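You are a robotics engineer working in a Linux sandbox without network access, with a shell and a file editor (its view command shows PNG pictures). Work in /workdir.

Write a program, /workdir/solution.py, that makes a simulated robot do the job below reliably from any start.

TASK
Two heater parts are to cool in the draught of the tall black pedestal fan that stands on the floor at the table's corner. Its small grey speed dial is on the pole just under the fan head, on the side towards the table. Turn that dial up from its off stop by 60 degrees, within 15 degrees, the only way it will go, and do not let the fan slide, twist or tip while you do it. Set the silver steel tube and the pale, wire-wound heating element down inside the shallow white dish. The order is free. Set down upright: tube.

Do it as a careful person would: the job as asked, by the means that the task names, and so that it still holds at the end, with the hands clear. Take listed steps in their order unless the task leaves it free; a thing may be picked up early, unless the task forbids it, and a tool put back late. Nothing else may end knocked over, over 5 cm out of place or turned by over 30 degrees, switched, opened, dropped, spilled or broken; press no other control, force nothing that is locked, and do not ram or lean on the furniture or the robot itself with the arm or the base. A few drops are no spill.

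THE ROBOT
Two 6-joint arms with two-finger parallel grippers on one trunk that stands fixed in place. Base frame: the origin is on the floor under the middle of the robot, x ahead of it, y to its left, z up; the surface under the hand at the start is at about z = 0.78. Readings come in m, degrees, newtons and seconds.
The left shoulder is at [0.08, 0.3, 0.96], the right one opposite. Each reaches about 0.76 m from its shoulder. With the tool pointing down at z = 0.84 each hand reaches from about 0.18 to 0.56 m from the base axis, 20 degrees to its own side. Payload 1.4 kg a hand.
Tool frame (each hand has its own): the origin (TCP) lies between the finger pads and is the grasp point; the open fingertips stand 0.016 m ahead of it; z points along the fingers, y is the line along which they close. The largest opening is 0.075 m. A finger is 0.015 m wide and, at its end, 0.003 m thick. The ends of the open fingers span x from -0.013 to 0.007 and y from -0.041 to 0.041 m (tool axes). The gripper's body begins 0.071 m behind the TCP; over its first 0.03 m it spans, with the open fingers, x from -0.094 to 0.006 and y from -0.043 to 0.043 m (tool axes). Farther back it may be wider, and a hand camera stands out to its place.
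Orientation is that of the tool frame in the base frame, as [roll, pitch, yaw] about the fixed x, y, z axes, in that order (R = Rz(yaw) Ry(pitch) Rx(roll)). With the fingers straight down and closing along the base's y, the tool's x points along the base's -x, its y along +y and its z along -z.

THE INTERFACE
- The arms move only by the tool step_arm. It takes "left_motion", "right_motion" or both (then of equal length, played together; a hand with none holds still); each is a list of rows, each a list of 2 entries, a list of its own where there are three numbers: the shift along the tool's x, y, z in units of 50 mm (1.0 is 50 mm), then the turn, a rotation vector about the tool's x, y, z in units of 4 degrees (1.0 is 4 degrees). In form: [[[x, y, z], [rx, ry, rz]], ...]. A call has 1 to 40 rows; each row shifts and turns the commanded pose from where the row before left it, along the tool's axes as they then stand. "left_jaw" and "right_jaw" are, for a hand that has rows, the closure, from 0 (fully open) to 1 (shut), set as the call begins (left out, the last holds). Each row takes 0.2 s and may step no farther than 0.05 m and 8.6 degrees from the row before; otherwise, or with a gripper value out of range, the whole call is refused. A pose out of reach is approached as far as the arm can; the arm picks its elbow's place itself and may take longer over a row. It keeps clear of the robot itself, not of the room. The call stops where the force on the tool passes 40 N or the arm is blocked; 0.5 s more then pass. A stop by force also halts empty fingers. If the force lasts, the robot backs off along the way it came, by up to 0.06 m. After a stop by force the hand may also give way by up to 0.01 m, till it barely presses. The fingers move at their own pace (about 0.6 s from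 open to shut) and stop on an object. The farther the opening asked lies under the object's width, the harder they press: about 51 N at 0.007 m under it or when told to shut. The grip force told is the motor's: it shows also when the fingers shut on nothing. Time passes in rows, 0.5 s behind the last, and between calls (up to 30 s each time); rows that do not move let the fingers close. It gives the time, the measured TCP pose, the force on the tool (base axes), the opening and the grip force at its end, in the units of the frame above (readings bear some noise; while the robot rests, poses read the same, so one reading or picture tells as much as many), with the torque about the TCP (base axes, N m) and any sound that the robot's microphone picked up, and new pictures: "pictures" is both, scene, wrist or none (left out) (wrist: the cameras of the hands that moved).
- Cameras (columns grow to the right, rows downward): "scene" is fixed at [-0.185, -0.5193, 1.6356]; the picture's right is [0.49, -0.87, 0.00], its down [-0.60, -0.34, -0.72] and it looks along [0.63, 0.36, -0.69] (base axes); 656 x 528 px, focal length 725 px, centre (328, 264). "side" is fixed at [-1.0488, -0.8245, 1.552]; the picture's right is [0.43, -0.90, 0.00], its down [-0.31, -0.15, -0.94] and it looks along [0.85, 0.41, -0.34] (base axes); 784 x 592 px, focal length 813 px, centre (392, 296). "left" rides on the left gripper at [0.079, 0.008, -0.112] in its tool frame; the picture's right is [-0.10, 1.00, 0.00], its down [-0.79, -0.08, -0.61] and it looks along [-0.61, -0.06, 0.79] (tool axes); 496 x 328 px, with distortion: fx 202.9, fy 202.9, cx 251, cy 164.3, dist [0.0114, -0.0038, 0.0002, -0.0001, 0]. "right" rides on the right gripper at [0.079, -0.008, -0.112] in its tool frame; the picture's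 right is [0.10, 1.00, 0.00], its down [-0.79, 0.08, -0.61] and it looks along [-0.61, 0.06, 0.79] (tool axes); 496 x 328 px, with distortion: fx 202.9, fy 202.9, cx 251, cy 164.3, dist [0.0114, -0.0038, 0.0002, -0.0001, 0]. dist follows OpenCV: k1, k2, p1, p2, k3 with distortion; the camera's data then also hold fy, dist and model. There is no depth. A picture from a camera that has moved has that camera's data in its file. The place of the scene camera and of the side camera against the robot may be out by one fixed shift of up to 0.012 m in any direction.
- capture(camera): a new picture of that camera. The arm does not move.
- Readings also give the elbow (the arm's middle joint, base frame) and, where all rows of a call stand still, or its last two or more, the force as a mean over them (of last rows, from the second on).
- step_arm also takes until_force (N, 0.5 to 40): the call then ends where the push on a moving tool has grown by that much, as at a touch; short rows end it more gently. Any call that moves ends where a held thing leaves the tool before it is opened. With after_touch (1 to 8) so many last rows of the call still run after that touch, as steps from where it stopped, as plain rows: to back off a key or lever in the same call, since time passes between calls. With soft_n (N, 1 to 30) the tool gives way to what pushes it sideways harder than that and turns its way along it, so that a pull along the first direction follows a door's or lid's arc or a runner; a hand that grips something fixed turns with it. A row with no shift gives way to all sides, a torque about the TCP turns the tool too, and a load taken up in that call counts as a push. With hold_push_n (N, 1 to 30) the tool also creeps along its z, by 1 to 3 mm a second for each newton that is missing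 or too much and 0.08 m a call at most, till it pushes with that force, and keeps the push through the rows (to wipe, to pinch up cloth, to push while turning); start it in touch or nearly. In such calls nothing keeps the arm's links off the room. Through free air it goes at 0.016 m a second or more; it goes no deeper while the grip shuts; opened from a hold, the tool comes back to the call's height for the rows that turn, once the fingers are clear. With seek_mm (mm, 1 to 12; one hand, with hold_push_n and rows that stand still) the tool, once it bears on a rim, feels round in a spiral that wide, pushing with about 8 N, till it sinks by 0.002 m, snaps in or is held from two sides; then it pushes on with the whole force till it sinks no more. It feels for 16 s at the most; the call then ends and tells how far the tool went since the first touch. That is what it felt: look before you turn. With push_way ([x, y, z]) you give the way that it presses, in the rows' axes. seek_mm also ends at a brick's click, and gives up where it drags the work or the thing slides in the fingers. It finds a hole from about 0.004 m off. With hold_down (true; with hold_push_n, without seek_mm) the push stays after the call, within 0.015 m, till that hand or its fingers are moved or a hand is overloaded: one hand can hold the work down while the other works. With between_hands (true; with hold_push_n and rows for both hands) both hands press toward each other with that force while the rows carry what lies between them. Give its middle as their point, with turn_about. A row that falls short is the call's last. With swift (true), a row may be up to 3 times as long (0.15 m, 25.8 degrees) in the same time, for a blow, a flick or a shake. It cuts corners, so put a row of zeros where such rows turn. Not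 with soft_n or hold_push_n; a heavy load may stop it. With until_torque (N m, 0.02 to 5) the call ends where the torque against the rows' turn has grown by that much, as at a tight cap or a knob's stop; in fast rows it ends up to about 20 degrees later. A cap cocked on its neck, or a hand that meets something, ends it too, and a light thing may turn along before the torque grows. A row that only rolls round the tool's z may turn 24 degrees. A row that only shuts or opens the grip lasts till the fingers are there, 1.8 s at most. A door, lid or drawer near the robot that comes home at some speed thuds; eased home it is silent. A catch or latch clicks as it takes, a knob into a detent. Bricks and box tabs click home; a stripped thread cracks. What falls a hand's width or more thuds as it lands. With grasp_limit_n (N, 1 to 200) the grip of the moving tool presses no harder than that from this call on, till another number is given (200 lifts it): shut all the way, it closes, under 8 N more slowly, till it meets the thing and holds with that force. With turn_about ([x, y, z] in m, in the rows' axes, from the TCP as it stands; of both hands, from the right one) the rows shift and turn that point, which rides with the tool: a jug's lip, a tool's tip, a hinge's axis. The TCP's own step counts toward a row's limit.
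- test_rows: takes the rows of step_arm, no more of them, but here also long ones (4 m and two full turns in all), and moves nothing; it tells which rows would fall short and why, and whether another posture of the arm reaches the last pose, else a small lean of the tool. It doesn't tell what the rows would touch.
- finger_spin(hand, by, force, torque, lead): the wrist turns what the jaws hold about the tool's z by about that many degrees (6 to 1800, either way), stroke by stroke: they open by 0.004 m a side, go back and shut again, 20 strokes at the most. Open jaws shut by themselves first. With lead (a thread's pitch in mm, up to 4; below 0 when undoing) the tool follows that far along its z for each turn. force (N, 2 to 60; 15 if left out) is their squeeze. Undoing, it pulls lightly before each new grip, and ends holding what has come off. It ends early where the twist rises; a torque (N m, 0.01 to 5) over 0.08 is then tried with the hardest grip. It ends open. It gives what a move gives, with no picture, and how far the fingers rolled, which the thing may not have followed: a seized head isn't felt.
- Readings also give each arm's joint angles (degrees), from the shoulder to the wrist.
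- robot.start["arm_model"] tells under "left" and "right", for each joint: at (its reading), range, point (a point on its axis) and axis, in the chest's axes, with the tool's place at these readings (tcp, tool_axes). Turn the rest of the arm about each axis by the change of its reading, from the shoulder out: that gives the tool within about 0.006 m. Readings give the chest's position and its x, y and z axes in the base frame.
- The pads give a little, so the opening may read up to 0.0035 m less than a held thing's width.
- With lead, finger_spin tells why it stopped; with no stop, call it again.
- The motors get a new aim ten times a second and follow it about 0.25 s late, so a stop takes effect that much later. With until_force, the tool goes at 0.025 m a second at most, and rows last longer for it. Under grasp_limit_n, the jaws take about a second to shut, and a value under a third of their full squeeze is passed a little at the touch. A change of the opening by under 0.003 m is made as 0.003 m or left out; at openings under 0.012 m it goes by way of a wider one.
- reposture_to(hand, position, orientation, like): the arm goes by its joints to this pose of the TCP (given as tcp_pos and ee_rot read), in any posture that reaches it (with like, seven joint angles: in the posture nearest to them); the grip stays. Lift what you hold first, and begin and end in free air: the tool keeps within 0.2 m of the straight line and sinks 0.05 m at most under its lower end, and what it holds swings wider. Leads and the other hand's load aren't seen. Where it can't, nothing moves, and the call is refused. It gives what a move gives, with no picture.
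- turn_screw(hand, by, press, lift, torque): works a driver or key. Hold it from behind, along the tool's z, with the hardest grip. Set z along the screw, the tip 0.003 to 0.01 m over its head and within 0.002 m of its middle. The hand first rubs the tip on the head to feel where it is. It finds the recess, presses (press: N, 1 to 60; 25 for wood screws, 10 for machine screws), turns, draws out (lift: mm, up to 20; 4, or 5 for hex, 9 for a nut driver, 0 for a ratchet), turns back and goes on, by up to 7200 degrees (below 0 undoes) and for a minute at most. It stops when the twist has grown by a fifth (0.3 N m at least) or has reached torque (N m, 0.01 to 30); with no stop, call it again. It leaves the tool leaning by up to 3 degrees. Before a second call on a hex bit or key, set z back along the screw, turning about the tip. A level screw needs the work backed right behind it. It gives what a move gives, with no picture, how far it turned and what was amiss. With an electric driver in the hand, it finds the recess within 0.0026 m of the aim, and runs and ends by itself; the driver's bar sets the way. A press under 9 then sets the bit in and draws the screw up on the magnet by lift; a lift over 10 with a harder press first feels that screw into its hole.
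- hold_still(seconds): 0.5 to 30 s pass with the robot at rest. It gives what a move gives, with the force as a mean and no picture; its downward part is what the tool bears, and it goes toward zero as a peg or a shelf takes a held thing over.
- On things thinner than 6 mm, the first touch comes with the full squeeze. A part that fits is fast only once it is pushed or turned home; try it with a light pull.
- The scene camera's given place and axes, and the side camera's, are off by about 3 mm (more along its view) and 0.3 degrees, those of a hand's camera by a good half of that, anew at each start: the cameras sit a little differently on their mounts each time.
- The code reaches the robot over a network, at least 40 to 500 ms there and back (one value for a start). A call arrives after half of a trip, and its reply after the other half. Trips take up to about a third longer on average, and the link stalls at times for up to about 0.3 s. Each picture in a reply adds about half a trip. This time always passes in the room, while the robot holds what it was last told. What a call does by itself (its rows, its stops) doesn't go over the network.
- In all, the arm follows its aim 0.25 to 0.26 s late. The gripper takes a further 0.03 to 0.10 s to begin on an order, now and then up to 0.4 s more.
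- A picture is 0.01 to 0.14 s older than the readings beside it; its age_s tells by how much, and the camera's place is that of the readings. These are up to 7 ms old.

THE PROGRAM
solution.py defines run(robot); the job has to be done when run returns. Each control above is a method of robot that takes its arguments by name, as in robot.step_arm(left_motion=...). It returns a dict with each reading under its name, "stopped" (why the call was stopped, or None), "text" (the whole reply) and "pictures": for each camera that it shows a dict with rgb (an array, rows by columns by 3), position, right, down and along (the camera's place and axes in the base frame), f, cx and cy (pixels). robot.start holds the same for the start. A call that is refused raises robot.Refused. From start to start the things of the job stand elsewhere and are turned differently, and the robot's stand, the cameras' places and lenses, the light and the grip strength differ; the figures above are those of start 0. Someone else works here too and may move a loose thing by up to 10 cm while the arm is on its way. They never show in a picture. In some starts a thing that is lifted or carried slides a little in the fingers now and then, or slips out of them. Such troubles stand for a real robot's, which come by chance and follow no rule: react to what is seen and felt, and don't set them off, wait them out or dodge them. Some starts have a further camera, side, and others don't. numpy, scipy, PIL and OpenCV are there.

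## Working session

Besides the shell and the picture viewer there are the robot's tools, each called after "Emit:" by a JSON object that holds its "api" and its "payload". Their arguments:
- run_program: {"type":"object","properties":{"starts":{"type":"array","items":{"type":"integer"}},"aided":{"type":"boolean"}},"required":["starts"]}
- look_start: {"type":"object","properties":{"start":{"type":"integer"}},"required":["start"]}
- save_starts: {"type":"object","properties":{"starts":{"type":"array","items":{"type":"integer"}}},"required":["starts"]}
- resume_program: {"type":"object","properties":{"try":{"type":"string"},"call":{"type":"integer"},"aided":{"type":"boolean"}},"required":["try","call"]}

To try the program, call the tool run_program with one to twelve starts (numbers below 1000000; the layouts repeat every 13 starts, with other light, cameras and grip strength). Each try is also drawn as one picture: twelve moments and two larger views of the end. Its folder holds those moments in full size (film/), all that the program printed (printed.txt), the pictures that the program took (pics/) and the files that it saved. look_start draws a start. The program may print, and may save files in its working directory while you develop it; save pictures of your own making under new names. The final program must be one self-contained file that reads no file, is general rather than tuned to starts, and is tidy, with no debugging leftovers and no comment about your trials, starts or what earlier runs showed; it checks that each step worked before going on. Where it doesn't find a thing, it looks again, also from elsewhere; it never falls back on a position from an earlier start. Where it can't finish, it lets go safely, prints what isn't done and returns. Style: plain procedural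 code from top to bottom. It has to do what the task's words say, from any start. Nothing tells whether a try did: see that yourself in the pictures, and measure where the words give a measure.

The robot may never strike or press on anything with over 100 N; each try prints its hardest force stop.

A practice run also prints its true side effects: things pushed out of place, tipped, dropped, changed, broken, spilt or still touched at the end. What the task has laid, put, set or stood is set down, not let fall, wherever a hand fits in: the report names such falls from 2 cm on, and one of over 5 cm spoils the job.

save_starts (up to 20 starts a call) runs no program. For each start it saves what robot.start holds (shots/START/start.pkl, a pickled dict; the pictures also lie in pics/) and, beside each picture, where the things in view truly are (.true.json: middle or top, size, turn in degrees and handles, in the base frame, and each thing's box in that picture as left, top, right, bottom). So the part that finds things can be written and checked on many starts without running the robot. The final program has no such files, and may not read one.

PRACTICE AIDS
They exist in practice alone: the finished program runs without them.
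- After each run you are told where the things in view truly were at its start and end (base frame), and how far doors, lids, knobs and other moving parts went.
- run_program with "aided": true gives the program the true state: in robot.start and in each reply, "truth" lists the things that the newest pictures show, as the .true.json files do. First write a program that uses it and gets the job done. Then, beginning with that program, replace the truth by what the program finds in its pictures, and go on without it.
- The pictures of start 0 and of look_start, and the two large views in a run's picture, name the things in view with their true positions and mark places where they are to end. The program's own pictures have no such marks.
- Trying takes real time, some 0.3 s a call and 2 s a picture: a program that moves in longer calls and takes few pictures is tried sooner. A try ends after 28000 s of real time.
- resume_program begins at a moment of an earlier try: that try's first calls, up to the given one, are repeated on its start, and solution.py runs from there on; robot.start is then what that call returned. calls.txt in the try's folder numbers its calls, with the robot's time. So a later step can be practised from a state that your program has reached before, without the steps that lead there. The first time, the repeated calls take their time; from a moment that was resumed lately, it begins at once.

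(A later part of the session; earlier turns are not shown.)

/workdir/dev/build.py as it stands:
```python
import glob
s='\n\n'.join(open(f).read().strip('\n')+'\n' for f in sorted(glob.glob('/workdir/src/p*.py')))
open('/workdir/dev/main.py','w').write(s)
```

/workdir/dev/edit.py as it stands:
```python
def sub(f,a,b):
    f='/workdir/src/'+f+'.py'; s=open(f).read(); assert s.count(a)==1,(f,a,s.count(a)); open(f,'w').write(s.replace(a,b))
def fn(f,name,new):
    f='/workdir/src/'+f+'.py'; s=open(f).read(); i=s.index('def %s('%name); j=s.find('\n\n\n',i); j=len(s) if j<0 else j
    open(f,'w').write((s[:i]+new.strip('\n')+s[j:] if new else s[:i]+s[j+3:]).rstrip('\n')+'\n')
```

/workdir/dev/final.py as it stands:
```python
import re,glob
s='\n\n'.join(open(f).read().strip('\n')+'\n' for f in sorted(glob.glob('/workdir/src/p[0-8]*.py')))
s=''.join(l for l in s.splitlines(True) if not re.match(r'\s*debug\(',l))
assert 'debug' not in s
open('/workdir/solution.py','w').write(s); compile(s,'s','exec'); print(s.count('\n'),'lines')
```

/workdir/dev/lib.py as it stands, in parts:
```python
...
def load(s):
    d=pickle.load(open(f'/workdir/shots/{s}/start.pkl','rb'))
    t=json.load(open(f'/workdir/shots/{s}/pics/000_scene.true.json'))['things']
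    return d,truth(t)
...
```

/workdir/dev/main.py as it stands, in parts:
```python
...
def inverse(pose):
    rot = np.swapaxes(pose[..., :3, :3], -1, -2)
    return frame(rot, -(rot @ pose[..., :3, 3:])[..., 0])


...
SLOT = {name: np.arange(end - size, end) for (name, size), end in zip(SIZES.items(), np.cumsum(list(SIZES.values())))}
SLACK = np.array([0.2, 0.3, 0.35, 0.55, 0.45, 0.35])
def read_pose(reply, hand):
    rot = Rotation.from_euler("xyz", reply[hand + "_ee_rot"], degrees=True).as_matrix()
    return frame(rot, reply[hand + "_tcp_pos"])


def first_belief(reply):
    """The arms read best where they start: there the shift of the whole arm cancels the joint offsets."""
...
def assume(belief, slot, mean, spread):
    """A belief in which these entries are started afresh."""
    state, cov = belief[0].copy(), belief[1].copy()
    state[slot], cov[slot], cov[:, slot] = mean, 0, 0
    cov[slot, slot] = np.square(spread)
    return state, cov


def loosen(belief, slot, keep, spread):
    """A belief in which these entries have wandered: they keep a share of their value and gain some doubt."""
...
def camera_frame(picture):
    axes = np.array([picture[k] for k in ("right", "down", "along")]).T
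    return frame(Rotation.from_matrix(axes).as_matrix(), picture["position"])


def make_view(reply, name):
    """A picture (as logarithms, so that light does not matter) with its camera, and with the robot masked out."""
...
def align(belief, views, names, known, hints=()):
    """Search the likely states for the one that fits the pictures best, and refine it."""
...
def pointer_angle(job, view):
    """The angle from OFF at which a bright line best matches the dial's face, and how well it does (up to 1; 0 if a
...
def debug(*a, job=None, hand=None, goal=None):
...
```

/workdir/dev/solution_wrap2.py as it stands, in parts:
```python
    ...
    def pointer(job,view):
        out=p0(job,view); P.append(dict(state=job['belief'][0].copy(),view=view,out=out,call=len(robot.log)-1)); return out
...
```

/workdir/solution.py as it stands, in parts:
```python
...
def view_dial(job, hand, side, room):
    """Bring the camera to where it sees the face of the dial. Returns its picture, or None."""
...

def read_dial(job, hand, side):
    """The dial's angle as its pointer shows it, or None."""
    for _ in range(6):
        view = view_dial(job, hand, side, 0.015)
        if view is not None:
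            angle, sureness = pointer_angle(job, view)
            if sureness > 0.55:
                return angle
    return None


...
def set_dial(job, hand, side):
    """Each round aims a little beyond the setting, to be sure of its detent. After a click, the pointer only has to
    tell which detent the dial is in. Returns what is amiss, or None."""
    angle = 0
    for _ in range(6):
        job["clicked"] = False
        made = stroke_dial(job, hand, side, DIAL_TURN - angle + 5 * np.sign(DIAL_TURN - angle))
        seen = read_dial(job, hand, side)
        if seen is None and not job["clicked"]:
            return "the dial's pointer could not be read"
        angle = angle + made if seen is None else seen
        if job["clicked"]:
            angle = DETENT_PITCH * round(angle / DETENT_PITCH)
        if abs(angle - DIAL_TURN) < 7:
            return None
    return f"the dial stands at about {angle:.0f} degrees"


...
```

```bash
cd /workdir; cat src/p2*.py
```

```text
# ---------------------------------------------------------------- what is believed
# One Gaussian holds the place (x, y, yaw, z, pitch, roll) of each object, the pose error of each fixed camera, and for
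# each arm its joint offsets, its joint slack, a shift of the whole arm, and the error of its camera's mount.

PARTS = ("element", "tube")
THINGS = ("dish",) + PARTS
OBJECTS = ("bench", "fan") + THINGS
SIZES = {"right": 21, "left": 21, "scene": 6, "side": 6, **dict.fromkeys(OBJECTS, 6)}
SLOT = {name: np.arange(end - size, end) for (name, size), end in zip(SIZES.items(), np.cumsum(list(SIZES.values())))}
SLACK = np.array([0.2, 0.3, 0.35, 0.55, 0.45, 0.35])


def read_pose(reply, hand):
    rot = Rotation.from_euler("xyz", reply[hand + "_ee_rot"], degrees=True).as_matrix()
    return frame(rot, reply[hand + "_tcp_pos"])


def first_belief(reply):
    """The arms read best where they start: there the shift of the whole arm cancels the joint offsets."""
    spread = np.eye(sum(SIZES.values()))
    for name in ("scene", "side"):
        spread[SLOT[name], SLOT[name]] = [0.005] * 3 + [0.007] * 3
    for hand in HANDS:
        slot = SLOT[hand]
        spread[slot, slot] = np.r_[0.8, 0.5, 0.6, 1.8, 2.8, 2.8, SLACK, [0.002] * 3, [0.003] * 3, [0.0015] * 3]
        q = solve_joints(hand, read_pose(reply, hand))
        tips = link_frames(hand, q + np.vstack([np.zeros(6), np.eye(6)]))[3][:, :3, 3]
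        spread[slot[12:15]] -= (tips[1:] - tips[0]).T @ spread[slot[:6]]
    return np.zeros(len(spread)), spread @ spread.T


def true_pose(state, hand, reading):
    """Where the tool really is when it reads as this pose."""
    error = state[..., SLOT[hand]]
    q = solve_joints(hand, reading) + error[..., :6] + error[..., 6:12]
    return shift(error[..., 12:15]) @ link_frames(hand, q)[3]


def reading_joints(state, hand, pose):
    """What the joints read when the tool really is at this pose."""
    error = state[SLOT[hand]]
    return solve_joints(hand, shift(-error[12:15]) @ pose) - error[:6] - error[6:12]


def pose_of(values):
    x, y, yaw, z, pitch, roll = np.moveaxis(values, -1, 0)
    return flat(x, y, yaw, z) @ frame(turn(Y, pitch) @ turn(X, roll), 0 * Z)


def values_of(pose):
    (x, y, z), (a, b, c) = np.moveaxis(pose[..., :3, 3], -1, 0), np.moveaxis(pose[..., 2, :3], -1, 0)
    return np.stack([x, y, yaw_of(pose), z, *np.degrees([np.arctan2(-a, np.hypot(b, c)), np.arctan2(b, c)])], -1)


def place_of(state, name):
    return pose_of(state[..., SLOT[name]])


def camera_of(state, view):
    error = state[..., SLOT[view["name"]][-6:]]
    camera = view["camera"] @ frame(rotmat(error[..., :3]), error[..., 3:])
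    if view["name"] not in HANDS:
        return camera
    return true_pose(state, view["name"], view["reading"]) @ inverse(view["reading"]) @ camera


def assume(belief, slot, mean, spread):
    """A belief in which these entries are started afresh."""
    state, cov = belief[0].copy(), belief[1].copy()
    state[slot], cov[slot], cov[:, slot] = mean, 0, 0
    cov[slot, slot] = np.square(spread)
    return state, cov


def loosen(belief, slot, keep, spread):
    """A belief in which these entries have wandered: they keep a share of their value and gain some doubt."""
    state, cov = belief[0].copy(), belief[1].copy()
    state[slot] *= keep
    cov[slot] *= keep
    cov[:, slot] *= keep
    cov[slot, slot] += np.square(spread)
    return state, cov


# ---------------------------------------------------------------- pictures


def project(view, camera, points):
    """Pixels of points; those behind or far beside the lens land outside the picture."""
    p = carry(inverse(camera), points)
    xy = p[..., :2] / np.maximum(p[..., 2:], 0.005)
    r = np.minimum(xy[..., :1] ** 2 + xy[..., 1:] ** 2, 3)
    return xy * (1 + view["dist"][0] * r + view["dist"][1] * r * r) * view["focal"] + view["centre"]


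def sample(image, pixels):
    """Interpolated picture values at pixels of any array shape; zero outside."""
    points = np.clip(pixels, -9, 9999).reshape(-1, 2).astype(np.float32)
    grid = np.pad(points, ((0, 512 - len(points) % 512), (0, 0))).reshape(-1, 512, 2)
    values = cv2.remap(image, grid, None, cv2.INTER_LINEAR).reshape(grid.shape[0] * 512, -1)
    return values[:len(points)].reshape(pixels.shape[:-1] + image.shape[2:])


def corners(low, high):
    return np.stack(combos(*zip(low, high)), -1).astype(float)


def cover(view, pose, points, grow=3):
    """Mark as hidden the part of the picture that the convex body with these corners takes up."""
    pixels = np.clip(project(view, view["camera"], carry(pose, points)), -4000, 4000)
    hull = cv2.convexHull(pixels.round().astype(np.int32))
    cv2.fillConvexPoly(view["free"], hull, 0)
    cv2.polylines(view["free"], [hull], True, 0, 2 * grow + 1)


def camera_frame(picture):
    axes = np.array([picture[k] for k in ("right", "down", "along")]).T
    return frame(Rotation.from_matrix(axes).as_matrix(), picture["position"])


def make_view(reply, name):
    """A picture (as logarithms, so that light does not matter) with its camera, and with the robot masked out."""
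    picture = reply["pictures"][name]
    rgb = picture["rgb"].astype(np.float32)
    view = {"name": name, "camera": camera_frame(picture), "dist": picture.get("dist", (0, 0)),
            "centre": np.array([picture["cx"], picture["cy"]]),
            "focal": np.array([picture["f"], picture.get("fy", picture["f"])]),
            "image": np.log(cv2.GaussianBlur(rgb, (0, 0), 0.6) + 10), "evidence": None,
            "free": np.pad(np.ones(np.subtract(rgb.shape[:2], 4), np.float32), 2)}
    view["pale"] = np.percentile(view["image"][::4, ::4], 90, (0, 1))
    if name in HANDS:
        tool = view["reading"] = read_pose(reply, name)
        half = reply[name + "_width"] / 2
        finger = np.vstack([corners([-0.006, half, 0.015], [0.007, half + 0.003, 0.015]),
                            corners([-0.08, half, -0.075], [0.009, half + 0.022, -0.061])])
        for body in (finger, finger * [1, -1, 1], corners([-0.094, -0.046, -0.09], [0.009, 0.046, -0.061])):
            cover(view, tool, body)
        return view
    cover(view, DECK[1], corners(-DECK[2], DECK[2]), 1)
    for hand in HANDS:
        centres, radii = body_balls(hand, solve_joints(hand, read_pose(reply, hand)), reply[hand + "_width"])
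        sizes = picture["f"] * (radii + 0.004) / np.maximum(carry(inverse(view["camera"]), centres)[:, 2], 0.1)
        for pixel, size in zip(np.clip(project(view, view["camera"], centres), -4000, 4000), sizes):
            cv2.circle(view["free"], pixel.astype(int).tolist(), int(size), 0, -1)
    return view


# ---------------------------------------------------------------- edge models
# A model gives, for an eye in the object's frame, one row for each point on an edge: its place, the edge's
# direction, and what lies to the left of it as the eye sees it (1: the brighter side, -1: the darker, 0: either).


def circle(radius, z, count=24):
    a = np.linspace(0, 2 * np.pi, count, endpoint=False)
    return np.stack([radius * np.cos(a), radius * np.sin(a), np.full(count, z)], -1)


def rectangle(a, b, z):
    return np.array([[-a, -b, z], [a, -b, z], [a, b, z], [-a, b, z]])


def lathe(*rings):
    return np.vstack([circle(radius, z) for radius, z in rings])


def facing(points, height):
    """Points turned from about z to about x, at this height."""
    return points[:, [2, 0, 1]] + height * Z


def trace(path, sign, step, closed=True):
    path = np.vstack([path, path[:1]] if closed else [path])
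    way = np.r_[0, np.cumsum(np.linalg.norm(np.diff(path, axis=0), axis=1))]
    count = max(int(round(way[-1] / step)), 1)
    marks = (np.arange(count) + 0.5) / count * way[-1]
    points = np.stack([np.interp(marks, way, c) for c in path.T], -1)
    return np.c_[points, unit(np.diff(path, axis=0))[np.searchsorted(way, marks) - 1], np.full(count, sign)]


def outline(points, eye, sign, step, along=None):
    """The silhouette of a convex body, with the body to its left; if an axis is given, only the parts along it."""
    ahead = unit(points.mean(0) - eye)
    right = unit(np.cross(ahead, [0.3, 0.2, 1]))
    rays = (points - eye) / np.maximum((points - eye) @ ahead, 0.005)[:, None]
    plane = np.stack([rays @ right, rays @ np.cross(right, ahead)], -1).astype(np.float32)
    edges = trace(points[cv2.convexHull(plane, returnPoints=False)[:, 0]], sign, step)
    return edges if along is None else edges[np.abs(edges[:, 3:6] @ along) > 0.9]


def fan_edges(eye):
    box = np.vstack([corners(-half, half) for half in [0.03, 0.03, 0.055] - 0.008 * (1 - np.eye(3))]) + DIAL_Z * Z
    motor = facing(lathe((0.055, -0.115), (0.0675, -0.071), (0.0675, 0.1), (0.052, 0.115)), HEAD_Z)
    edges = [outline(lathe((POLE_RADIUS, 0.1), (POLE_RADIUS, 0.88)), eye, -1, 0.025, Z),
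             outline(lathe((POLE_RADIUS, 1.02), (POLE_RADIUS, 1.07)), eye, -1, 0.012, Z),
             trace(circle(0.2, 0.017), 0, 0.045), outline(box, eye, -1, 0.007), outline(motor, eye, -1, 0.02)]
    sight = eye - [DIAL_OUT, 0, DIAL_Z]
    if np.linalg.norm(sight) < 0.35:
        rims = [(DIAL_RADIUS - inset, DIAL_OUT + s * (DIAL_HALF - 0.002 + inset)) for s in (-1, 1) for inset in (0, 0.002)]
        edges.append(outline(facing(lathe(*rims), DIAL_Z), eye, 0, 0.002))
        if unit(sight)[0] > 0.1:
            for centre in circle(0.0256, 0, 6)[:4]:
                edges.append(trace(facing(rectangle(0.0099, 0.0054, 0.0316) + centre, DIAL_Z), 1, 0.004))
    else:
        for side in (1, -1):
            hoop = trace(facing(circle(CAGE_RADIUS - 0.002, CAGE_OUT - 0.002, 90), HEAD_Z), side, 0.05)
            hoop[:, :3] += side * 0.004 * unit(np.cross(eye - hoop[:, :3], hoop[:, 3:6]))
            edges.append(hoop)
    return np.vstack(edges)


def bench_edges(eye):
    rim = np.array([[0, -BENCH_WIDTH, 0], [0, 0, 0], [0.9, 0, 0]])
    edges = [trace(rim, -1, 0.015, False), outline(corners(*POST).clip(max=0.3), eye, 0, 0.04, Z)]
    for side, outward, depth in ((rim[:2], -X, 0.028), (rim[1:], Y, 0.068)):
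        if eye @ outward > 0.3 * eye[2]:
            edges.append(trace(side - depth * Z, -1, 0.03, False))
    return np.vstack(edges)


def dish_edges(eye):
    foot = trace(rectangle(*(DISH_HALF - 0.006), 0), 1, 0.016)
    foot = foot[(np.cross(foot[:, 3:6], Z) * unit(eye - foot[:, :3])).sum(1) > 0.35]
    return np.vstack([trace(rectangle(*DISH_HALF, DISH_HEIGHT), 1, 0.01),
                      trace(rectangle(*(DISH_HALF - DISH_WALL), DISH_HEIGHT), -1, 0.01), foot])


def tube_edges(eye, fallen=False):
    """The steel mirrors what is round it: from afar it looks dark, and lying down its flanks do."""
    close = np.linalg.norm(eye) < 0.25
    body, rings = outline(lathe((TUBE_RADIUS, 0.004 * (not fallen)), (TUBE_RADIUS, TUBE_HEIGHT)), eye, 0, 0.005), []
    body[:, 6] = -1 * (np.abs(body[:, 5]) > 0.9 if fallen else not close)
    if eye[2] > TUBE_HEIGHT + 0.02:
        body, rings = body[body[:, 2] < TUBE_HEIGHT - 0.003], [trace(circle(TUBE_RADIUS - 0.0009, TUBE_HEIGHT), -1, 0.004)]
    if eye[2] < -0.02:
        body, rings = body[body[:, 2] > 0.003], [trace(circle(TUBE_RADIUS - 0.0009, 0), 1, 0.004)]
    if close and not fallen:
        rings.append(outline(lathe((FOOT_RADIUS, 0.0005), (FOOT_RADIUS, 0.003)), eye, 0, 0.005))
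    return np.vstack([body] + rings)


def element_edges(eye):
    middle = ELEMENT_HALF[2] * Z
    edges = [outline(corners([-0.042, -0.0142, -0.0142], [0.042, 0.0142, 0.0142]) + middle, eye, 0, 0.006, X)]
    for side in turn(X, [0, 90, 180, 270]):
        if unit((eye - middle) * [0.35, 1, 1]) @ side[:, 2] > 0.55:
            coil = trace(rectangle(0.038, 0.009, 0.0095) @ side.T + middle, -1, 0.006)
            plates = trace(rectangle(0.0417, 0.012, 0.0155) @ side.T + middle, -1, 0.003)
            edges += [coil[np.abs(coil[:, 3]) > 0.9], plates[np.abs(plates[:, 3]) < 0.1]]
    if np.linalg.norm(eye) < 0.25:
        whole = outline(corners([-0.0497, -0.0149, -0.0149], [0.0497, 0.0149, 0.0149]) + middle, eye, 0, 0.004)
        edges.append(whole[np.abs(whole[:, 0]) > 0.043])
    return np.vstack(edges)


def model_of(name, pose):
    if toppled(name, pose):
        return lambda eye: tube_edges(eye, True)
    return {"fan": fan_edges, "bench": bench_edges, "dish": dish_edges, "tube": tube_edges, "element": element_edges}[name]


DARK_SPOTS = {"tube": lathe((0.008, TUBE_HEIGHT), (0.012, TUBE_HEIGHT)),
              "element": np.stack(combos(np.linspace(-0.033, 0.033, 12), *[[-0.004, 0.004]] * 2), -1) + ELEMENT_HALF[2] * Z}


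# ---------------------------------------------------------------- fitting the models to pictures


def edge_pixels(view, eye, edges):
    """Where the edge points lie in the picture and the direction to their left; eye: the camera in their frame."""
    pixels = project(view, eye, edges[:, :3])
    along = unit(project(view, eye, edges[:, :3] + 0.001 * edges[:, 3:6]) - pixels)
    return pixels, np.stack([along[..., 1], -along[..., 0]], -1)


def find_edges(view, eye, edges, reach):
    """For each edge point: its pixel and normal, how far along the normal an edge lies, and how clear that is."""
    pixels, normals = edge_pixels(view, eye, edges)
    marks = np.arange(-reach - 1.5, reach + 1.6, 0.5)
    line = pixels[:, None] + marks[:, None] * normals[:, None]
    beside = normals[:, None, ::-1] * [1, -1]
    colours = sum(sample(view["image"], line + k * beside) for k in (-1, 0, 1)) / 3
    step, sign = colours[:, 4:] - colours[:, :-4], edges[:, 6:]
    strength = np.where(sign == 0, np.hypot(step.mean(-1), 2 * step.std(-1)), step.mean(-1) * sign)
    strength *= sample(view["free"], line[:, 2:-2]) > 0.99
    marks, left, middle, right = marks[3:-3], strength[:, :-2], strength[:, 1:-1], strength[:, 2:]
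    peaks = np.where((middle > left) & (middle >= right), np.tanh(middle / 0.11), 0)
    rows, best = np.arange(len(edges)), np.argmax(peaks * np.exp(-(marks / reach) ** 2), 1)
    a, b, c = left[rows, best], middle[rows, best], right[rows, best]
    offsets = marks[best] + 0.25 * (a - c) / np.minimum(a - 2 * b + c, -1e-9)
    return pixels, normals, np.clip(offsets, -reach, reach), np.maximum(peaks[rows, best], 0)


def obstacles_of(state, names, room):
    return [obstacle for name in names for obstacle in object_obstacles(name, place_of(state, name), room)]


def in_sight(view, camera, points, shades):
    """Which points are in the picture and hidden neither by the robot nor by these obstacles."""
    seen = sample(view["free"], project(view, camera, points)) > 0.99
    rays = camera[:3, 3] - points[seen, None]
    steps = np.r_[np.arange(0.008, 0.1, 0.008), np.arange(0.1, 1.3, 0.025)][:, None]
    rays = points[seen, None] + unit(rays) * np.minimum(steps, np.linalg.norm(rays, axis=-1, keepdims=True))
    seen[seen] = np.all([distance(obstacle, rays).min(1) > -0.001 for obstacle in [DECK] + shades], 0)
    return seen


def visible_edges(state, view, name, known):
    camera, pose = camera_of(state, view), place_of(state, name)
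    edges = model_of(name, pose)((inverse(pose) @ camera)[:3, 3])
    pixels = project(view, camera, carry(pose, edges[:, :3]))
    edges = edges[np.unique(np.c_[pixels // 2, edges[:, 6]], axis=0, return_index=True)[1]]
    shades = obstacles_of(state, known, -0.002)
    if name == "fan":
        shades = [obstacle for obstacle in shades if obstacle[0] != "cage"]
        shades.append(rod(pose @ frame(turn(Y, 90), DIAL_Z * Z), DIAL_RADIUS - 0.002, DIAL_OUT - 0.003, DIAL_OUT + 0.003))
    return edges[in_sight(view, camera, carry(pose, edges[:, :3]), shades)]


def unexplained(state, view, known):
    """The picture with the edges of these objects masked out, so that they cannot be taken for something else."""
    free = view["free"].copy()
    for name in known:
        edges, eye = visible_edges(state, view, name, known), eyes_of(state, view, name)
        ends = edges[:, None, :3] + edges[:, None, 3:6] * [[-0.008], [0.008]]
        cv2.polylines(free, project(view, eye, ends).round().astype(np.int32), False, 0, 3)
    return {**view, "free": free, "evidence": None}


def darkness(state, views, name, known):
    """How much darker than the bench around it the tube's bore or the element's coil looks, where it shows best."""
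    pose, shades, options = place_of(state, name), obstacles_of(state, known, -0.002), [(0, 0)]
    for view in views:
        camera, shades_of_grey = camera_of(state, view), []
        for points in (carry(pose, DARK_SPOTS[name]), carry(pose, lathe((0.06, 0), (0.075, 0)))):
            points = points[in_sight(view, camera, points, shades)]
            shades_of_grey.append(sample(view["image"], project(view, camera, points)).mean(-1))
        dark, pale = shades_of_grey
        if len(dark) > 15 and len(pale) > 5:
            options.append((len(dark) / np.linalg.norm((camera - pose)[:3, 3]), np.percentile(pale, 75) - np.median(dark)))
    return max(options)[1]


def sheen(view, eyes):
    """For poses of the camera in a toppled tube's frame: how clearly a colourless bright streak runs from end to end
    and no farther, and how dark the bore looks."""
    eye = eyes[:, :3, 3]
    ring = turn(Z, np.degrees(np.arctan2(eye[:, 1:2], eye[:, :1])) + [-62, -40, -22, -7, 7, 22, 40, 62]) @ X * TUBE_RADIUS
    along = np.r_[-0.014, np.linspace(0.008, TUBE_HEIGHT - 0.008, 6), TUBE_HEIGHT + 0.014]
    pixels = project(view, eyes[:, None], ring[:, None] + along[:, None, None] * Z)
    (red, green, blue), seen = (sample(view["image"], pixels) - view["pale"]).T, sample(view["free"], pixels).T.min(0) > 0.99
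    ridge = blue - np.maximum(np.minimum.accumulate(blue), np.minimum.accumulate(blue[::-1])[::-1])
    ridge *= seen & ((2 * green - red - blue).max(0) < 0.16)
    streak = np.tanh(np.minimum(ridge[:, 1:], ridge[:, :-1]).max(0) / 0.6)
    end = eye.clip(0, TUBE_HEIGHT * Z)
    pixels = project(view, eyes, circle(0.008, 0, 5) + end[:, None])
    bore = ((view["pale"] - sample(view["image"], pixels)).min(-1) - 0.8).clip(-0.3, 0.6) * sample(view["free"], pixels)
    bore = 1.7 * bore.mean(1) * np.abs(unit(eye - end)[:, 2]).clip(0, 0.4)
    return 0.2 * streak[1:-1].sum(0) - 0.3 * (streak[0] + streak[-1]) - 0.033 * seen[1:-1].sum(0) + bore


def groove_depth(state, view, top):
    """How clearly the tube's streaks break off and come back just before an end, as they do at the bead round its foot."""
    eye = (END_FOR_END if top else np.eye(4)) @ eyes_of(state, view, "tube")
    along, around = np.arange(-0.006, 0.025, 0.0005), np.degrees(np.arctan2(eye[1, 3], eye[0, 3])) + np.arange(-65, 66, 5)
    pixels = project(view, eye, turn(Z, around) @ X * TUBE_RADIUS + along[:, None, None] * Z)
    if eye[2, 3] < 0 or sample(view["free"], pixels).mean() < 0.9:
        return 0
    grey = np.exp(sample(view["image"], pixels).mean(-1))
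    grey -= grey.mean(1, keepdims=True)
    streaks = grey[along > 0.012].mean(0)
    like = np.clip(grey @ streaks / (streaks @ streaks + 1), 0, 1)
    banks = np.minimum(np.maximum.accumulate(like), np.maximum.accumulate(like[::-1])[::-1])
    return (banks - like)[along < 0.012].max()


def brassiness(state, view, known):
    """How clearly the element's terminals show at each end of its top, +y side, underside and -y side (nan: unseen)."""
    pose, camera, scores = place_of(state, "element"), camera_of(state, view), np.full((4, 2), np.nan)
    shades = obstacles_of(state, [name for name in known if name != "element"], -0.002)
    patch = np.stack(combos(np.linspace(0.0435, 0.0495, 5), np.linspace(-0.012, 0.012, 17), [ELEMENT_HALF[2]]), -1)
    for face, end in np.ndindex(scores.shape):
        side = pose @ frame(turn(X, -90 * face) @ turn(Z, 180 * end), ELEMENT_HALF[2] * Z)
        points = carry(side, patch)
        if unit(camera[:3, 3] - points.mean(0)) @ side[:3, 2] > 0.35 and in_sight(view, camera, points, shades).mean() > 0.8:
            yellow = sample(view["image"], project(view, camera, points)) @ [0.5, 0.5, -1]
            scores[face, end] = np.percentile(yellow, 88) - np.percentile(yellow, 30)
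    return scores


def evidence_maps(view):
    """Half-size maps of how much an edge of each direction and kind stands out, for 5 tolerances."""
    image, maps = cv2.pyrDown(view["image"]), []
    gx, gy = cv2.Sobel(image, cv2.CV_32F, 1, 0) / 4, cv2.Sobel(image, cv2.CV_32F, 0, 1) / 4
    for a in np.arange(16) * np.pi / 8:
        across, along = gx * np.cos(a) + gy * np.sin(a), gy * np.cos(a) - gx * np.sin(a)
        skew = 2 * np.sqrt((along ** 2).mean(-1))
        maps.append([across.mean(-1) - skew, np.sqrt((across ** 2).mean(-1)) - skew])
    maps = np.tanh(np.maximum(np.array(maps, np.float32), 0) / 0.1).reshape((32,) + image.shape[:2])
    free = cv2.erode(view["free"], np.ones((3, 3)))[::2, ::2]
    levels = []
    for size in (1, 3, 5, 9, 15):
        kernel = cv2.getStructuringElement(cv2.MORPH_ELLIPSE, (size, size))
        spread = np.array([cv2.blur(cv2.dilate(m * free, kernel), (size, size)) for m in maps])
        spread = spread.reshape((16, 2) + free.shape)
        levels.append((100 * free * (spread - 0.7 * spread.mean(0) - 0.2)).astype(np.int8))
    return np.array(levels)


def match(view, name, pose, eyes, metres, pixels, most=50):
    """Scores for many poses of the camera in the frame of an object that stands or lies like this, with a tolerance in
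    metres plus pixels."""
    if view["evidence"] is None:
        view["evidence"] = evidence_maps(view)
    height, width = view["evidence"].shape[-2:]
    scores, groups = np.zeros(len(eyes)), np.round(unit(eyes[:, :3, 3]) * 5) @ [1, 11, 121]
    for group in np.unique(groups):
        members = np.flatnonzero(groups == group)
        edges = model_of(name, pose)(eyes[members, :3, 3].mean(0))
        if len(edges) == 0:
            continue
        edges = edges[::len(edges) // most + 1]
        spots, normals = edge_pixels(view, eyes[members], edges)
        ranges = np.linalg.norm(edges[:, :3] - eyes[members, None, :3, 3], axis=-1)
        level = np.searchsorted([1.5, 3, 6, 11], pixels + metres * view["focal"][0] / ranges)
        way = np.round(np.arctan2(normals[..., 1], normals[..., 0]) * 8 / np.pi).astype(int) + 8 * (edges[:, 6] < 0)
        u, v = np.moveaxis(np.clip(spots / 2 + 0.5, 0, [width - 1, height - 1]).astype(int), -1, 0)
        scores[members] = view["evidence"][level, way % 16, (edges[:, 6] == 0) * 1, v, u].mean(1) / 100
    return scores + sheen(view, eyes) if toppled(name, pose) else scores


def eyes_of(states, view, name):
    return inverse(place_of(states, name)) @ camera_of(states, view)


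def refine(belief, state, views, names, known, reaches=(6, 4, 3, 2, 2)):
    """Fit the edges from this state on. Returns the new belief, a score, and each object's (found, visible) edges."""
    mean, cov = belief
    prior, nudges = np.linalg.inv(cov), 0.01 * np.sqrt(np.diag(cov))
    for index, reach in enumerate(reaches):
        if index in (0, 2):
            parts = [(view, name, visible_edges(state, view, name, known)) for view in views for name in names]
        hessian, pull, tally = prior.copy(), prior @ (mean - state), {name: np.zeros(2) for name in names}
        for view, name, edges in parts:
            if len(edges) < 4:
                continue
            slot = np.r_[SLOT[view["name"]], SLOT[name]]
            pixels, normals, offsets, clear = find_edges(view, eyes_of(state, view, name), edges, reach)
            moved = project(view, eyes_of(state + np.diag(nudges)[slot], view, name), edges[:, :3])
            slopes = ((moved - pixels) * normals).sum(-1) / nudges[slot, None]
            weights = clear / (1 + (3 * offsets / reach) ** 2) * min(0.6, 40 / len(edges))
            hessian[np.ix_(slot, slot)] += slopes * weights @ slopes.T
            pull[slot] += slopes @ (weights * offsets)
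            showing = 0.7 if toppled(name, place_of(state, name)) else 1
            tally[name] += (clear * np.exp(-(offsets / 1.5) ** 2)).sum(), showing * len(edges)
        state = state + np.linalg.solve(hessian, pull)
    score = sum(found - 0.3 * visible for found, visible in tally.values()) - (state - mean) @ prior @ (state - mean)
    for view, name, edges in parts:
        if toppled(name, place_of(state, name)):
            score += 2 * min(len(edges), 20) * sheen(view, eyes_of(state[None], view, name))[0]
    return (state, np.linalg.inv(hessian)), score, tally


def align(belief, views, names, known, hints=()):
    """Search the likely states for the one that fits the pictures best, and refine it."""
    rng, (mean, cov) = np.random.default_rng(0), belief
    root, draws = np.linalg.cholesky(cov), np.zeros((1, len(mean)))
    for width, tolerance in ((1.1, 7), (0.4, 4), (0.2, 2)):
        draws = np.vstack([draws, np.repeat(draws, 600 // len(draws), 0) + width * rng.normal(size=(600, len(mean)))])
        states = mean + draws @ root.T
        scores = sum(match(view, name, place_of(mean, name), eyes_of(states, view, name), 0, tolerance, 90)
                     for view in views for name in names)
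        draws = draws[np.argsort(-scores)[:20]]
    starts = [mean, *hints, *(mean + draws[:2] @ root.T)]
    return max((refine(belief, start, views, names, known) for start in starts), key=lambda fit: fit[1])


def search(belief, views, name, places, step, swing, count=4):
    """The best few distinct places for an object, from a grid with these steps (m, degrees). What shows well in one
    picture counts for more than what shows poorly in all."""
    (state, cov), rng = belief, np.random.default_rng(0)
    states = state + rng.normal(size=(30, len(state))) @ np.linalg.cholesky(cov).T
    doubts = [0.8 * view["focal"][0] * np.linalg.norm(camera_of(states, view)[:, :3, 2].std(0)) for view in views]

    def score(places, metres):
        poses, total = pose_of(places), 0
        for view, doubt in zip(views, doubts):
            eyes = inverse(poses) @ camera_of(state, view)
            fit = match(view, name, poses[0], eyes, metres, doubt)
            if name in DARK_SPOTS and not toppled(name, poses[0]):
                dark = (view["pale"] - view["image"]).mean(-1).clip(0.1, 1).astype(np.float32) * view["free"]
                fit = (fit + 0.1) * sample(dark, project(view, eyes, DARK_SPOTS[name][::5])).mean(1)
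            total = total + (fit if toppled(name, poses[0]) else fit * np.abs(fit))
        return total

    scores, found = score(places, 0.6 * step), []
    for _ in range(3 * count):
        best = places[np.argmax(scores)]
        scores[np.linalg.norm(places[:, :2] - best[:2], axis=1) < 1.6 * step] *= 0.35
        near = best + rng.uniform(-1, 1, (150, 6)) * [step, step, swing, 0, 0, 0]
        near_scores = score(near, 0.15 * step)
        found.append((near_scores.max(), near[np.argmax(near_scores)]))
    return [place for _, place in sorted(found, key=lambda f: -f[0])[:count]]
```

```bash
cd /workdir; cat src/p3b*.py; cat runs/051_start113/pics/117_right.json; grep -n "DIAL" src/p1*.py src/p3_*.py 2>/dev/null | head -20; ls src
```

```text
# ---------------------------------------------------------------- finding the objects

FRESH = {name: [metres, metres, degrees, 0.0003, 0.05, 0.05] for name, metres, degrees in
         (("bench", 0.02, 2), ("fan", 0.015, 6), ("dish", 0.01, 5), ("element", 0.008, 6), ("tube", 0.008, 5))}
LEANING = [0.008, 0.008, 6, 0.004, 4, 4]
CONVINCING = {"bench": 0.45, "fan": 0.4, "dish": 0.55, "element": 0.58, "tube": 0.5}


def guess_bench(belief, views):
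    """Where the corner of a pale, colourless top fits best into a plan of the room at table height."""
    cells = np.stack(combos(*[np.arange(-130, 131) / 100] * 2, [TABLE_Z]), -1).reshape(261, 261, 3)
    plan = 0
    for view in views:
        low, high = view["image"].min(-1), view["image"].max(-1)
        pale = np.clip((low - 1.5 * (high - low) - np.percentile(high, 95) + 0.7) / 0.2, -1, 1)
        plan = plan + sample((pale * view["free"]).astype(np.float32), project(view, camera_of(belief[0], view), cells))
    plan, pattern, options = plan.clip(-0.3, 1), np.full((140, 43), -1, np.float32), []
    pattern[20:, :33] = 1
    for yaw in range(-90, 91, 2):
        turned = (cells @ turn(Z, yaw).T)[..., :2]
        turned_plan = sample(plan, turned[..., ::-1] * 100 + 130)
        scores = cv2.filter2D(turned_plan, -1, pattern, None, (33, 20), 0, cv2.BORDER_CONSTANT)
        scores[np.linalg.norm(turned, axis=-1) > 0.8] = 0
        options.append((scores.max(), *turned.reshape(-1, 2)[np.argmax(scores)], yaw))
    corner, nearby = flat(*max(options)[1:]), combos(np.arange(-0.3, 0.31, 0.02), [-0.02, 0, 0.02], [-3, 0, 3])
    return [values_of(corner), *search(belief, views, "bench", values_of(corner @ flat(*nearby, 0)), 0.02, 3)]


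def guess_fan(belief, views):
    """Places for the fan: on the floor near the bench's corner, facing the bench."""
    x, y, swing = combos(np.arange(-0.4, 0.8, 0.025), np.arange(0.1, 0.8, 0.025), np.arange(-45, 46, 15))
    poses = place_of(belief[0], "bench") @ flat(x, y, np.degrees(np.arctan2(-0.18 - y, 0.5 - x)) + swing, -TABLE_Z)
    places = search(belief, views, "fan", values_of(poses), 0.025, 12, 3)
    return [*places, *values_of(pose_of(places[0]) @ flat(0, 0, [-30, -15, 15, 30], 0))]


def bench_spots(state, step, swing):
    """A grid of frames over the part of the bench that is within reach."""
    along, across = np.arange(0, 0.9, step), np.arange(-0.005, 0.015 - BENCH_WIDTH, -step)
    spots = place_of(state, "bench") @ flat(*combos(along, across, np.arange(0, 180, 1.5 * swing)), 0)
    return spots[np.min([apart(spots, shift(arm_base(hand)))[0] for hand in HANDS], 0) < 0.88]


def resting(state, name, poses, known):
    """A part's poses, raised where it is on the floor of the dish, and how far its middle line keeps from the things."""
    line = carry(poses, thing_balls(name)[:, :3])
    if "dish" in known:
        lowest = carry(inverse(place_of(state, "dish")), line[np.arange(len(line)), line[..., 2].argmin(1)])
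        poses = shift(DISH_FLOOR * Z * np.all(np.abs(lowest[:, :2]) < DISH_HALF, 1, keepdims=True)) @ poses
    return poses, gap(obstacles_of(state, known, 0)[1:], line + 0.003 * Z, 0)


def guess_thing(belief, views, name, known):
    """Places for a loose thing on the bench or in the dish, clear of the known ones."""
    step, swing = {"dish": (0.016, 8), "tube": (0.008, 180), "element": (0.012, 10)}[name]
    poses = bench_spots(belief[0], step, swing)
    if name != "dish":
        poses, room = resting(belief[0], name, poses, known)
        poses = poses[room > 0.003]
    return search(belief, views, name, values_of(poses), step, swing)


def guess_fallen(belief, views, name, known):
    """Places for a part that lies or leans on something. A tube keeps the top end that it was last thought to have."""
    spots, guesses = bench_spots(belief[0], 0.012, 10), []
    beside = spots[resting(belief[0], name, spots @ lying(name), known)[1] < 0.02]
    leaning = (beside[:, None] @ lying(name, np.r_[-62:-11:10, 12:63:10])).reshape(-1, 4, 4)
    for poses, most in ((spots @ lying(name), 1), (leaning, 0.024)):
        poses, room = resting(belief[0], name, poses, known)
        guesses += search(belief, views, name, values_of(poses[(room > 0.01) & (room < most)]), 0.012, 10)
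    poses = pose_of(np.array(guesses))
    if name == "tube":
        poses[poses[:, :3, 2] @ place_of(belief[0], name)[:3, 2] < 0] @= END_FOR_END
    return list(values_of(poses))


def spread_of(name, values):
    """The doubt about a place that has just been guessed."""
    return LEANING if np.any(np.abs(np.sin(np.radians(2 * values[4:]))) > 0.15) else FRESH[name]


def fit_guesses(belief, views, name, known, guesses):
    """The fits that these guesses of an object's place lead to, the best first."""
    beliefs = [assume(belief, SLOT[name], guess, spread_of(name, guess)) for guess in guesses]
    return sorted((align(guessed, views, [name], known + [name]) for guessed in beliefs), key=lambda fit: -fit[1])


def fan_turned(state):
    """Guesses round the fan's place in this state. Its cage can be taken to face a little aside."""
    return values_of(place_of(state, "fan") @ flat(0, 0, np.arange(-12, 13, 4), 0))


def find(belief, views, name, known, fallen):
    """The state in which an object shows best in these pictures, and how many of its edges are found there: none, if
    it is not convincing."""
    if name in THINGS:
        views = [unexplained(belief[0], view, [other for other in known if other != "fan"]) for view in views]
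        guesses = guess_thing(belief, views, name, known) + (guess_fallen(belief, views, name, known) if fallen else [])
    else:
        guesses = guess_fan(belief, views) if name == "fan" else guess_bench(belief, views)
    if belief[0][SLOT[name]].any():
        guesses.append(belief[0][SLOT[name]])
    fits = fit_guesses(belief, views, name, known, guesses)
    if name == "fan":
        fits += fit_guesses(belief, views, name, known, fan_turned(fits[0][0][0]))
    for (state, _), score, tally in sorted(fits, key=lambda fit: -fit[1]):
        found, visible = tally[name]
        debug("find", name, state[SLOT[name]], round(score), tally[name].round(), [round(f[1]) for f in fits])
        if toppled(name, place_of(state, name)):
            if found > max(18, 0.38 * visible) and score > 25:
                return state, found
        elif found > max(25, CONVINCING[name] * visible):
            if name not in PARTS or darkness(state, views, name, known) > 0.5:
                return state, found
    return belief[0], 0


def study(job, views, wanted=()):
    """Bring the belief up to these pictures: search for the wanted objects that are missing or fit poorly, and give
    up the things that have left their places. Returns the names of the objects that show well."""
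    before, untried, hints = job["belief"], [name for name in wanted if name != job["held"]], []
    while True:
        known = job["known"]
        names = [name for name in known if name != job["held"]]
        job["belief"], _, tally = align(before, views, names, known, hints) if names else (before, 0, {})
        debug("tally", {name: t.round().tolist() for name, t in tally.items()})
        for name in [name for name in untried if name not in tally or tally[name][0] < 0.7 * tally[name][1] - 5]:
            if name != "bench" and "bench" not in known:
                return []
            untried.remove(name)
            others = [other for other in known if other != name]
            doubtful = job["belief"][0], job["belief"][1] + 0.1 * before[1]
            state, found = find(doubtful, views, name, others, name in job["fallen"])
            if found > 1.25 * tally.get(name, [0])[0] + 5:
                before = assume(before, SLOT[name], state[SLOT[name]], spread_of(name, state[SLOT[name]]))
                job["known"], hints = others + [name], [state]
                break
        else:
            gone = [name for name in names if name in THINGS and name in wanted
                    and tally[name][0] < 0.35 * tally[name][1] - 5]
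            if not gone:
                return [name for name in names if tally[name][0] > max(12, 0.38 * tally[name][1])]
            job["known"] = [name for name in known if name not in gone]


def look(job, hand, wanted=(), pictures="wrist"):
    """Take pictures and study them. Returns the names of the objects that show well."""
    views = photograph(job, hand, pictures)
    for name in THINGS:
        job["belief"] = loosen(job["belief"], SLOT[name][:3], 1, [0.001, 0.001, 0.5])
    if holding(job, hand):
        carried = values_of(tool_pose(job, hand) @ inverse(job["grip"]))
        job["belief"] = assume(job["belief"], SLOT[job["held"]], carried, FRESH[job["held"]])
    return study(job, views, wanted)


def nearest_hand(point):
    return min(HANDS, key=lambda hand: np.linalg.norm(point - arm_base(hand)))


def look_down_at(job, hand, target, wanted):
    """Look at a place on the bench from above, and with the fixed cameras."""
    offsets = job["rng"].uniform([-0.3, -0.3, 0.2], [0.3, 0.3, 0.34], (8000, 3))
    merits = -8 * np.linalg.norm(offsets[:, :2], axis=1)
    rise(job, hand)
    go_to_view(job, hand, target, target + offsets, merits, 0.035, above=12 if job["fallen"] else 0)
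    return look(job, hand, wanted, "both")


def find_room(job):
    """Find the bench and the fan, and then make sure of them with the hand that is farther from the bench."""
    start = job["reply"]
    views = [make_view(start, name) for name in start["pictures"]]
    for attempt in range(4):
        study(job, views, OBJECTS[:2])
        if "fan" in job["known"]:
            break
        for hand in HANDS:
            glide(job, hand, shift(0.015 * Z) @ tool_pose(job, hand) @ frame(turn(Z, (-1) ** attempt * 20), 0 * Z))
        views = photograph(job, "left") + photograph(job, "right", "both")
    else:
        return False
    hand = HANDS[nearest_hand(place(job, "bench")[:3, 3]) == "right"]
    target = carry(place(job, "fan"), np.array([[0.05, 0, 1.08]]))
    eyes = arm_base(hand) + job["rng"].uniform([0.05, -0.3, -0.1], [0.45, 0.3, 0.2], (8000, 3))
    if go_to_view(job, hand, target, eyes, -10 * np.abs(np.linalg.norm(eyes - target, axis=1) - 0.5), 0.045):
        views = views + photograph(job, hand)
    rough = job["belief"], job["known"]
    job["belief"], job["known"] = first_belief(start), []
    for name in OBJECTS[:2]:
        job["belief"] = assume(job["belief"], SLOT[name], rough[0][0][SLOT[name]], FRESH[name])
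    study(job, views, OBJECTS)
    if "fan" not in job["known"]:
        job["belief"], job["known"] = rough
    return True


def find_things(job, hand):
    """Search for the loose things that are missing, first where they were last seen and then twice along the bench;
    give up those that are nowhere to be seen. A part that is not found in the first round may have fallen over."""
    along = np.array([[0.08, -0.1, 0], [0.35, -0.12, 0], [0.15, -0.25, 0], [0.55, -0.15, 0], [0.35, -0.25, 0]])
    last_seen = [place(job, name)[:3, 3] * [1, 1, 0] + TABLE_Z * Z for name in missing(job) if place(job, name)[2, 3] > 0]
    for _ in range(2):
        for target in 2 * last_seen + list(carry(place(job, "bench"), along)):
            if missing(job):
                look_down_at(job, hand, target, THINGS)
        job["fallen"] |= set(missing(job)) & set(PARTS)
    job["expected"] = [name for name in THINGS if name in job["known"]]


def close_views(job, hand, middle, directions):
    """Pictures of a point from close by, as nearly from these directions as the arm can manage."""
    views, offsets = [], job["rng"].uniform(-0.2, 0.2, (30000, 3))
    for direction in directions:
        misses = np.linalg.norm(offsets - 0.165 * unit(direction), axis=1)
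        rise(job, hand)
        if go_to_view(job, hand, middle, middle + offsets[misses < 0.14], -40 * misses[misses < 0.14], 0.025, above=12):
            views += photograph(job, hand)
    return views or photograph(job, hand)


def reorient(job, name, change):
    values = values_of(place(job, name) @ change)
    job["belief"] = assume(job["belief"], SLOT[name], values, np.multiply(spread_of(name, values), 0.25))


def examine_tube(job, hand):
    """Look closely at the toppled tube, from its ends and from above, to fix its place and tell its foot from its top."""
    evidence = 0
    for _ in range(3):
        pose = place(job, "tube")
        directions = pose[:3, 1] + np.outer([0.8, -0.8, 0.1, -0.1], pose[:3, 2])
        views = close_views(job, hand, carry(pose, TUBE_HEIGHT / 2 * Z[None]), directions)
        forget(job, "tube")
        study(job, views, ["tube"])
        if "tube" not in job["known"] or not toppled("tube", place(job, "tube")):
            return
        for view in views:
            evidence += groove_depth(job["belief"][0], view, False) - groove_depth(job["belief"][0], view, True)
        debug("grooves", [[round(float(groove_depth(job["belief"][0], view, top)), 2) for top in (False, True)] for view in views])
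        if abs(evidence) > 0.25:
            break
    reorient(job, "tube", END_FOR_END if evidence < 0 else np.eye(4))


def examine_element(job, hand):
    """Whether the element has rolled over in its fall, so that its terminals are no longer on top. If they are on a
    side, that side is made its -y side."""
    pose = place(job, "element")
    views = close_views(job, hand, carry(pose, ELEMENT_HALF[2] * Z[None]), Z + np.outer([1.2, 0, -1.2], pose[:3, 1]))
    study(job, views, ["element"])
    scores = np.fmax.reduce([brassiness(job["belief"][0], view, job["known"]) for view in views])
    face = np.argmax(np.nan_to_num(scores, nan=0.11).max(1))
    debug("brass", face, scores.round(2).tolist())
    reorient(job, "element", flat(0, 0, 180 * (face == 1), 0))
    return face > 0
{"position": [0.5403, -0.0878, 0.9319], "right": [-0.3734, 0.6658, -0.6459], "down": [-0.8939, -0.0722, 0.4423], "along": [0.2479, 0.7426, 0.6222], "f": 202.9, "cx": 251.0, "cy": 164.3, "fy": 202.9, "dist": [0.0114, -0.0038, 0.0002, -0.0001, 0], "model": "radial", "age_s": 0.028}src/p1.py:174:DIAL_Z, DIAL_OUT, DIAL_RADIUS, DIAL_HALF = 0.955, 0.049, 0.0137, 0.0048
p1.py
p2.py
p3.py
p3b.py
p4.py
p5.py
p6.py
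p9.py
```

```bash
cd /workdir/dev; cat > pt5.py <<'E'
from tv import *
import json
from PIL import Image
L=pickle.load(open('../runs/052_start113/log.pkl','rb')); start=L[0][2]
P=pickle.load(open('../runs/052_start113/pointer.pkl','rb'))
mount=inverse(read_pose(start,'right'))@camera_frame(start['pictures']['right'])
def view_of(run,k,width=0.044):
    p=json.load(open(f'../runs/{run}/pics/{k:03d}_right.json')); p['rgb']=np.array(Image.open(f'../runs/{run}/pics/{k:03d}_right.png').convert('RGB'))
    tool=camera_frame(p)@inverse(mount)
    return make_view({'pictures':{'right':p},'right_tcp_pos':tool[:3,3],'right_ee_rot':Rotation.from_matrix(tool[:3,:3]).as_euler('xyz',degrees=True),'right_width':width},'right')
if __name__=='__main__':
    st=P[0]['state']; cov=first_belief(start)[1]*0.05
    b=assume((st,cov),SLOT['fan'],st[SLOT['fan']],[.002,.002,.5,.0003,.05,.05])
    b=loosen(b,SLOT['right'][6:12],0.5,SLACK)
    out=[]
    for k in (75,117,158,161,163,204,207):
        v=view_of('051_start113',k); bb,sc,t=align(b,[v],['fan'],['bench','fan'])
        a=pointer_angle({'belief':bb},v); print(k,t['fan'].round(),a)
        out.append(dict(s=k,state=bb[0],view=v))
    pickle.dump(out,open('ptr3.pkl','wb'))
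E
python pt5.py; sed -n '/^def photograph/,/^def /p;/^def go_to_view/,/^def /p' main.py
```

```text
75 [126. 172.] (np.int64(4), np.float64(0.7153815596713224))
117 [124. 164.] (np.int64(-5), np.float64(0.5526300827729416))
158 [ 91. 144.] (np.int64(113), np.float64(0.29496576147712184))
161 [124. 163.] (np.int64(172), np.float64(0.3180904879961878))
163 [116. 148.] (np.int64(116), np.float64(0.8623959433334567))
204 [116. 154.] (np.int64(-5), np.float64(0.5028789027744862))
207 [102. 139.] (np.int64(58), np.float64(0.9615864628173116))
def photograph(job, hand, pictures="wrist"):
    """New pictures, with the arm at rest. The slack of its joints has changed by as much as they have moved."""
    send(job, hand, job["command"][hand][None], pictures=pictures)
    q = joints_read(job, hand)
    keep = min(0.9, np.exp(-np.linalg.norm(q - job["looked"][hand]) / 40))
    job["belief"] = loosen(job["belief"], SLOT[hand][6:12], keep, SLACK * np.sqrt(1 - keep ** 2))
    job["looked"][hand] = q
    return [make_view(job["reply"], name) for name in job["reply"]["pictures"]]


def camera_mount(job, hand):
def go_to_view(job, hand, target, eyes, merits, room, posture=None, above=0):
    """Bring the camera to the best of these places that has room and needs no strange posture."""
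    poses = aim_camera(job, hand, target, eyes, above)
    free, q = leeway(job, hand, poses, opening_of(job, hand))
    strange = np.linalg.norm((q - (joints_read(job, hand) if posture is None else posture)) * [1, 1, 1, 1, 1, 0.5], axis=1)
    worth = merits - strange / 120 + 60 * np.minimum(free - room, 0) + np.minimum(joint_margin(q) - 20, 0) / 30
    return any(travel(job, hand, poses[i], room / 2) for i in np.argsort(-worth)[:4] if free[i] > room / 2)


# ---------------------------------------------------------------- finding the objects

FRESH = {name: [metres, metres, degrees, 0.0003, 0.05, 0.05] for name, metres, degrees in
         (("bench", 0.02, 2), ("fan", 0.015, 6), ("dish", 0.01, 5), ("element", 0.008, 6), ("tube", 0.008, 5))}
LEANING = [0.008, 0.008, 6, 0.004, 4, 4]
CONVINCING = {"bench": 0.45, "fan": 0.4, "dish": 0.55, "element": 0.58, "tube": 0.5}


def guess_bench(belief, views):
```

```bash
cd /workdir/dev; cat > e9.py <<'E'
from edit import *
fn('p4','read_dial','''def read_dial(job, hand, side, expected):
    """The dial's angle as its pointer shows it, or None. An angle far from the expected one has to be seen twice."""
    angles = [expected]
    for _ in range(8):
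        view = view_dial(job, hand, side, 0.015)
        angle, sureness = (0, 0) if view is None else pointer_angle(job, view)
        debug("pointer", angle, sureness)
        if sureness > 0.65:
            if any(abs(angle - other) < 20 for other in angles):
                return angle
            angles.append(angle)
    return None
''')
sub('p4','seen = read_dial(job, hand, side)','seen = read_dial(job, hand, side, angle + made)')
E
python e9.py; python build.py; python final.py; cd ..; diff final_046.py solution.py; awk 'length>125' solution.py | wc -l; python -m pyflakes solution.py 2>&1 | head
```

```text
1733 lines
1349,1351c1349,1352
< def read_dial(job, hand, side):
<     """The dial's angle as its pointer shows it, or None."""
<     for _ in range(6):
---
> def read_dial(job, hand, side, expected):
>     """The dial's angle as its pointer shows it, or None. An angle far from the expected one has to be seen twice."""
>     angles = [expected]
>     for _ in range(8):
1353,1355c1354,1356
<         if view is not None:
<             angle, sureness = pointer_angle(job, view)
<             if sureness > 0.55:
---
>         angle, sureness = (0, 0) if view is None else pointer_angle(job, view)
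>         if sureness > 0.65:
>             if any(abs(angle - other) < 20 for other in angles):
1356a1358
>             angles.append(angle)
1395c1397
<         seen = read_dial(job, hand, side)
---
>         seen = read_dial(job, hand, side, angle + made)
0
python3.13: No module named pyflakes
```

```bash
cd /workdir; cp solution.py final_053.py; rm -rf src_053; cp -r src src_053
```

```text
(no output)
```

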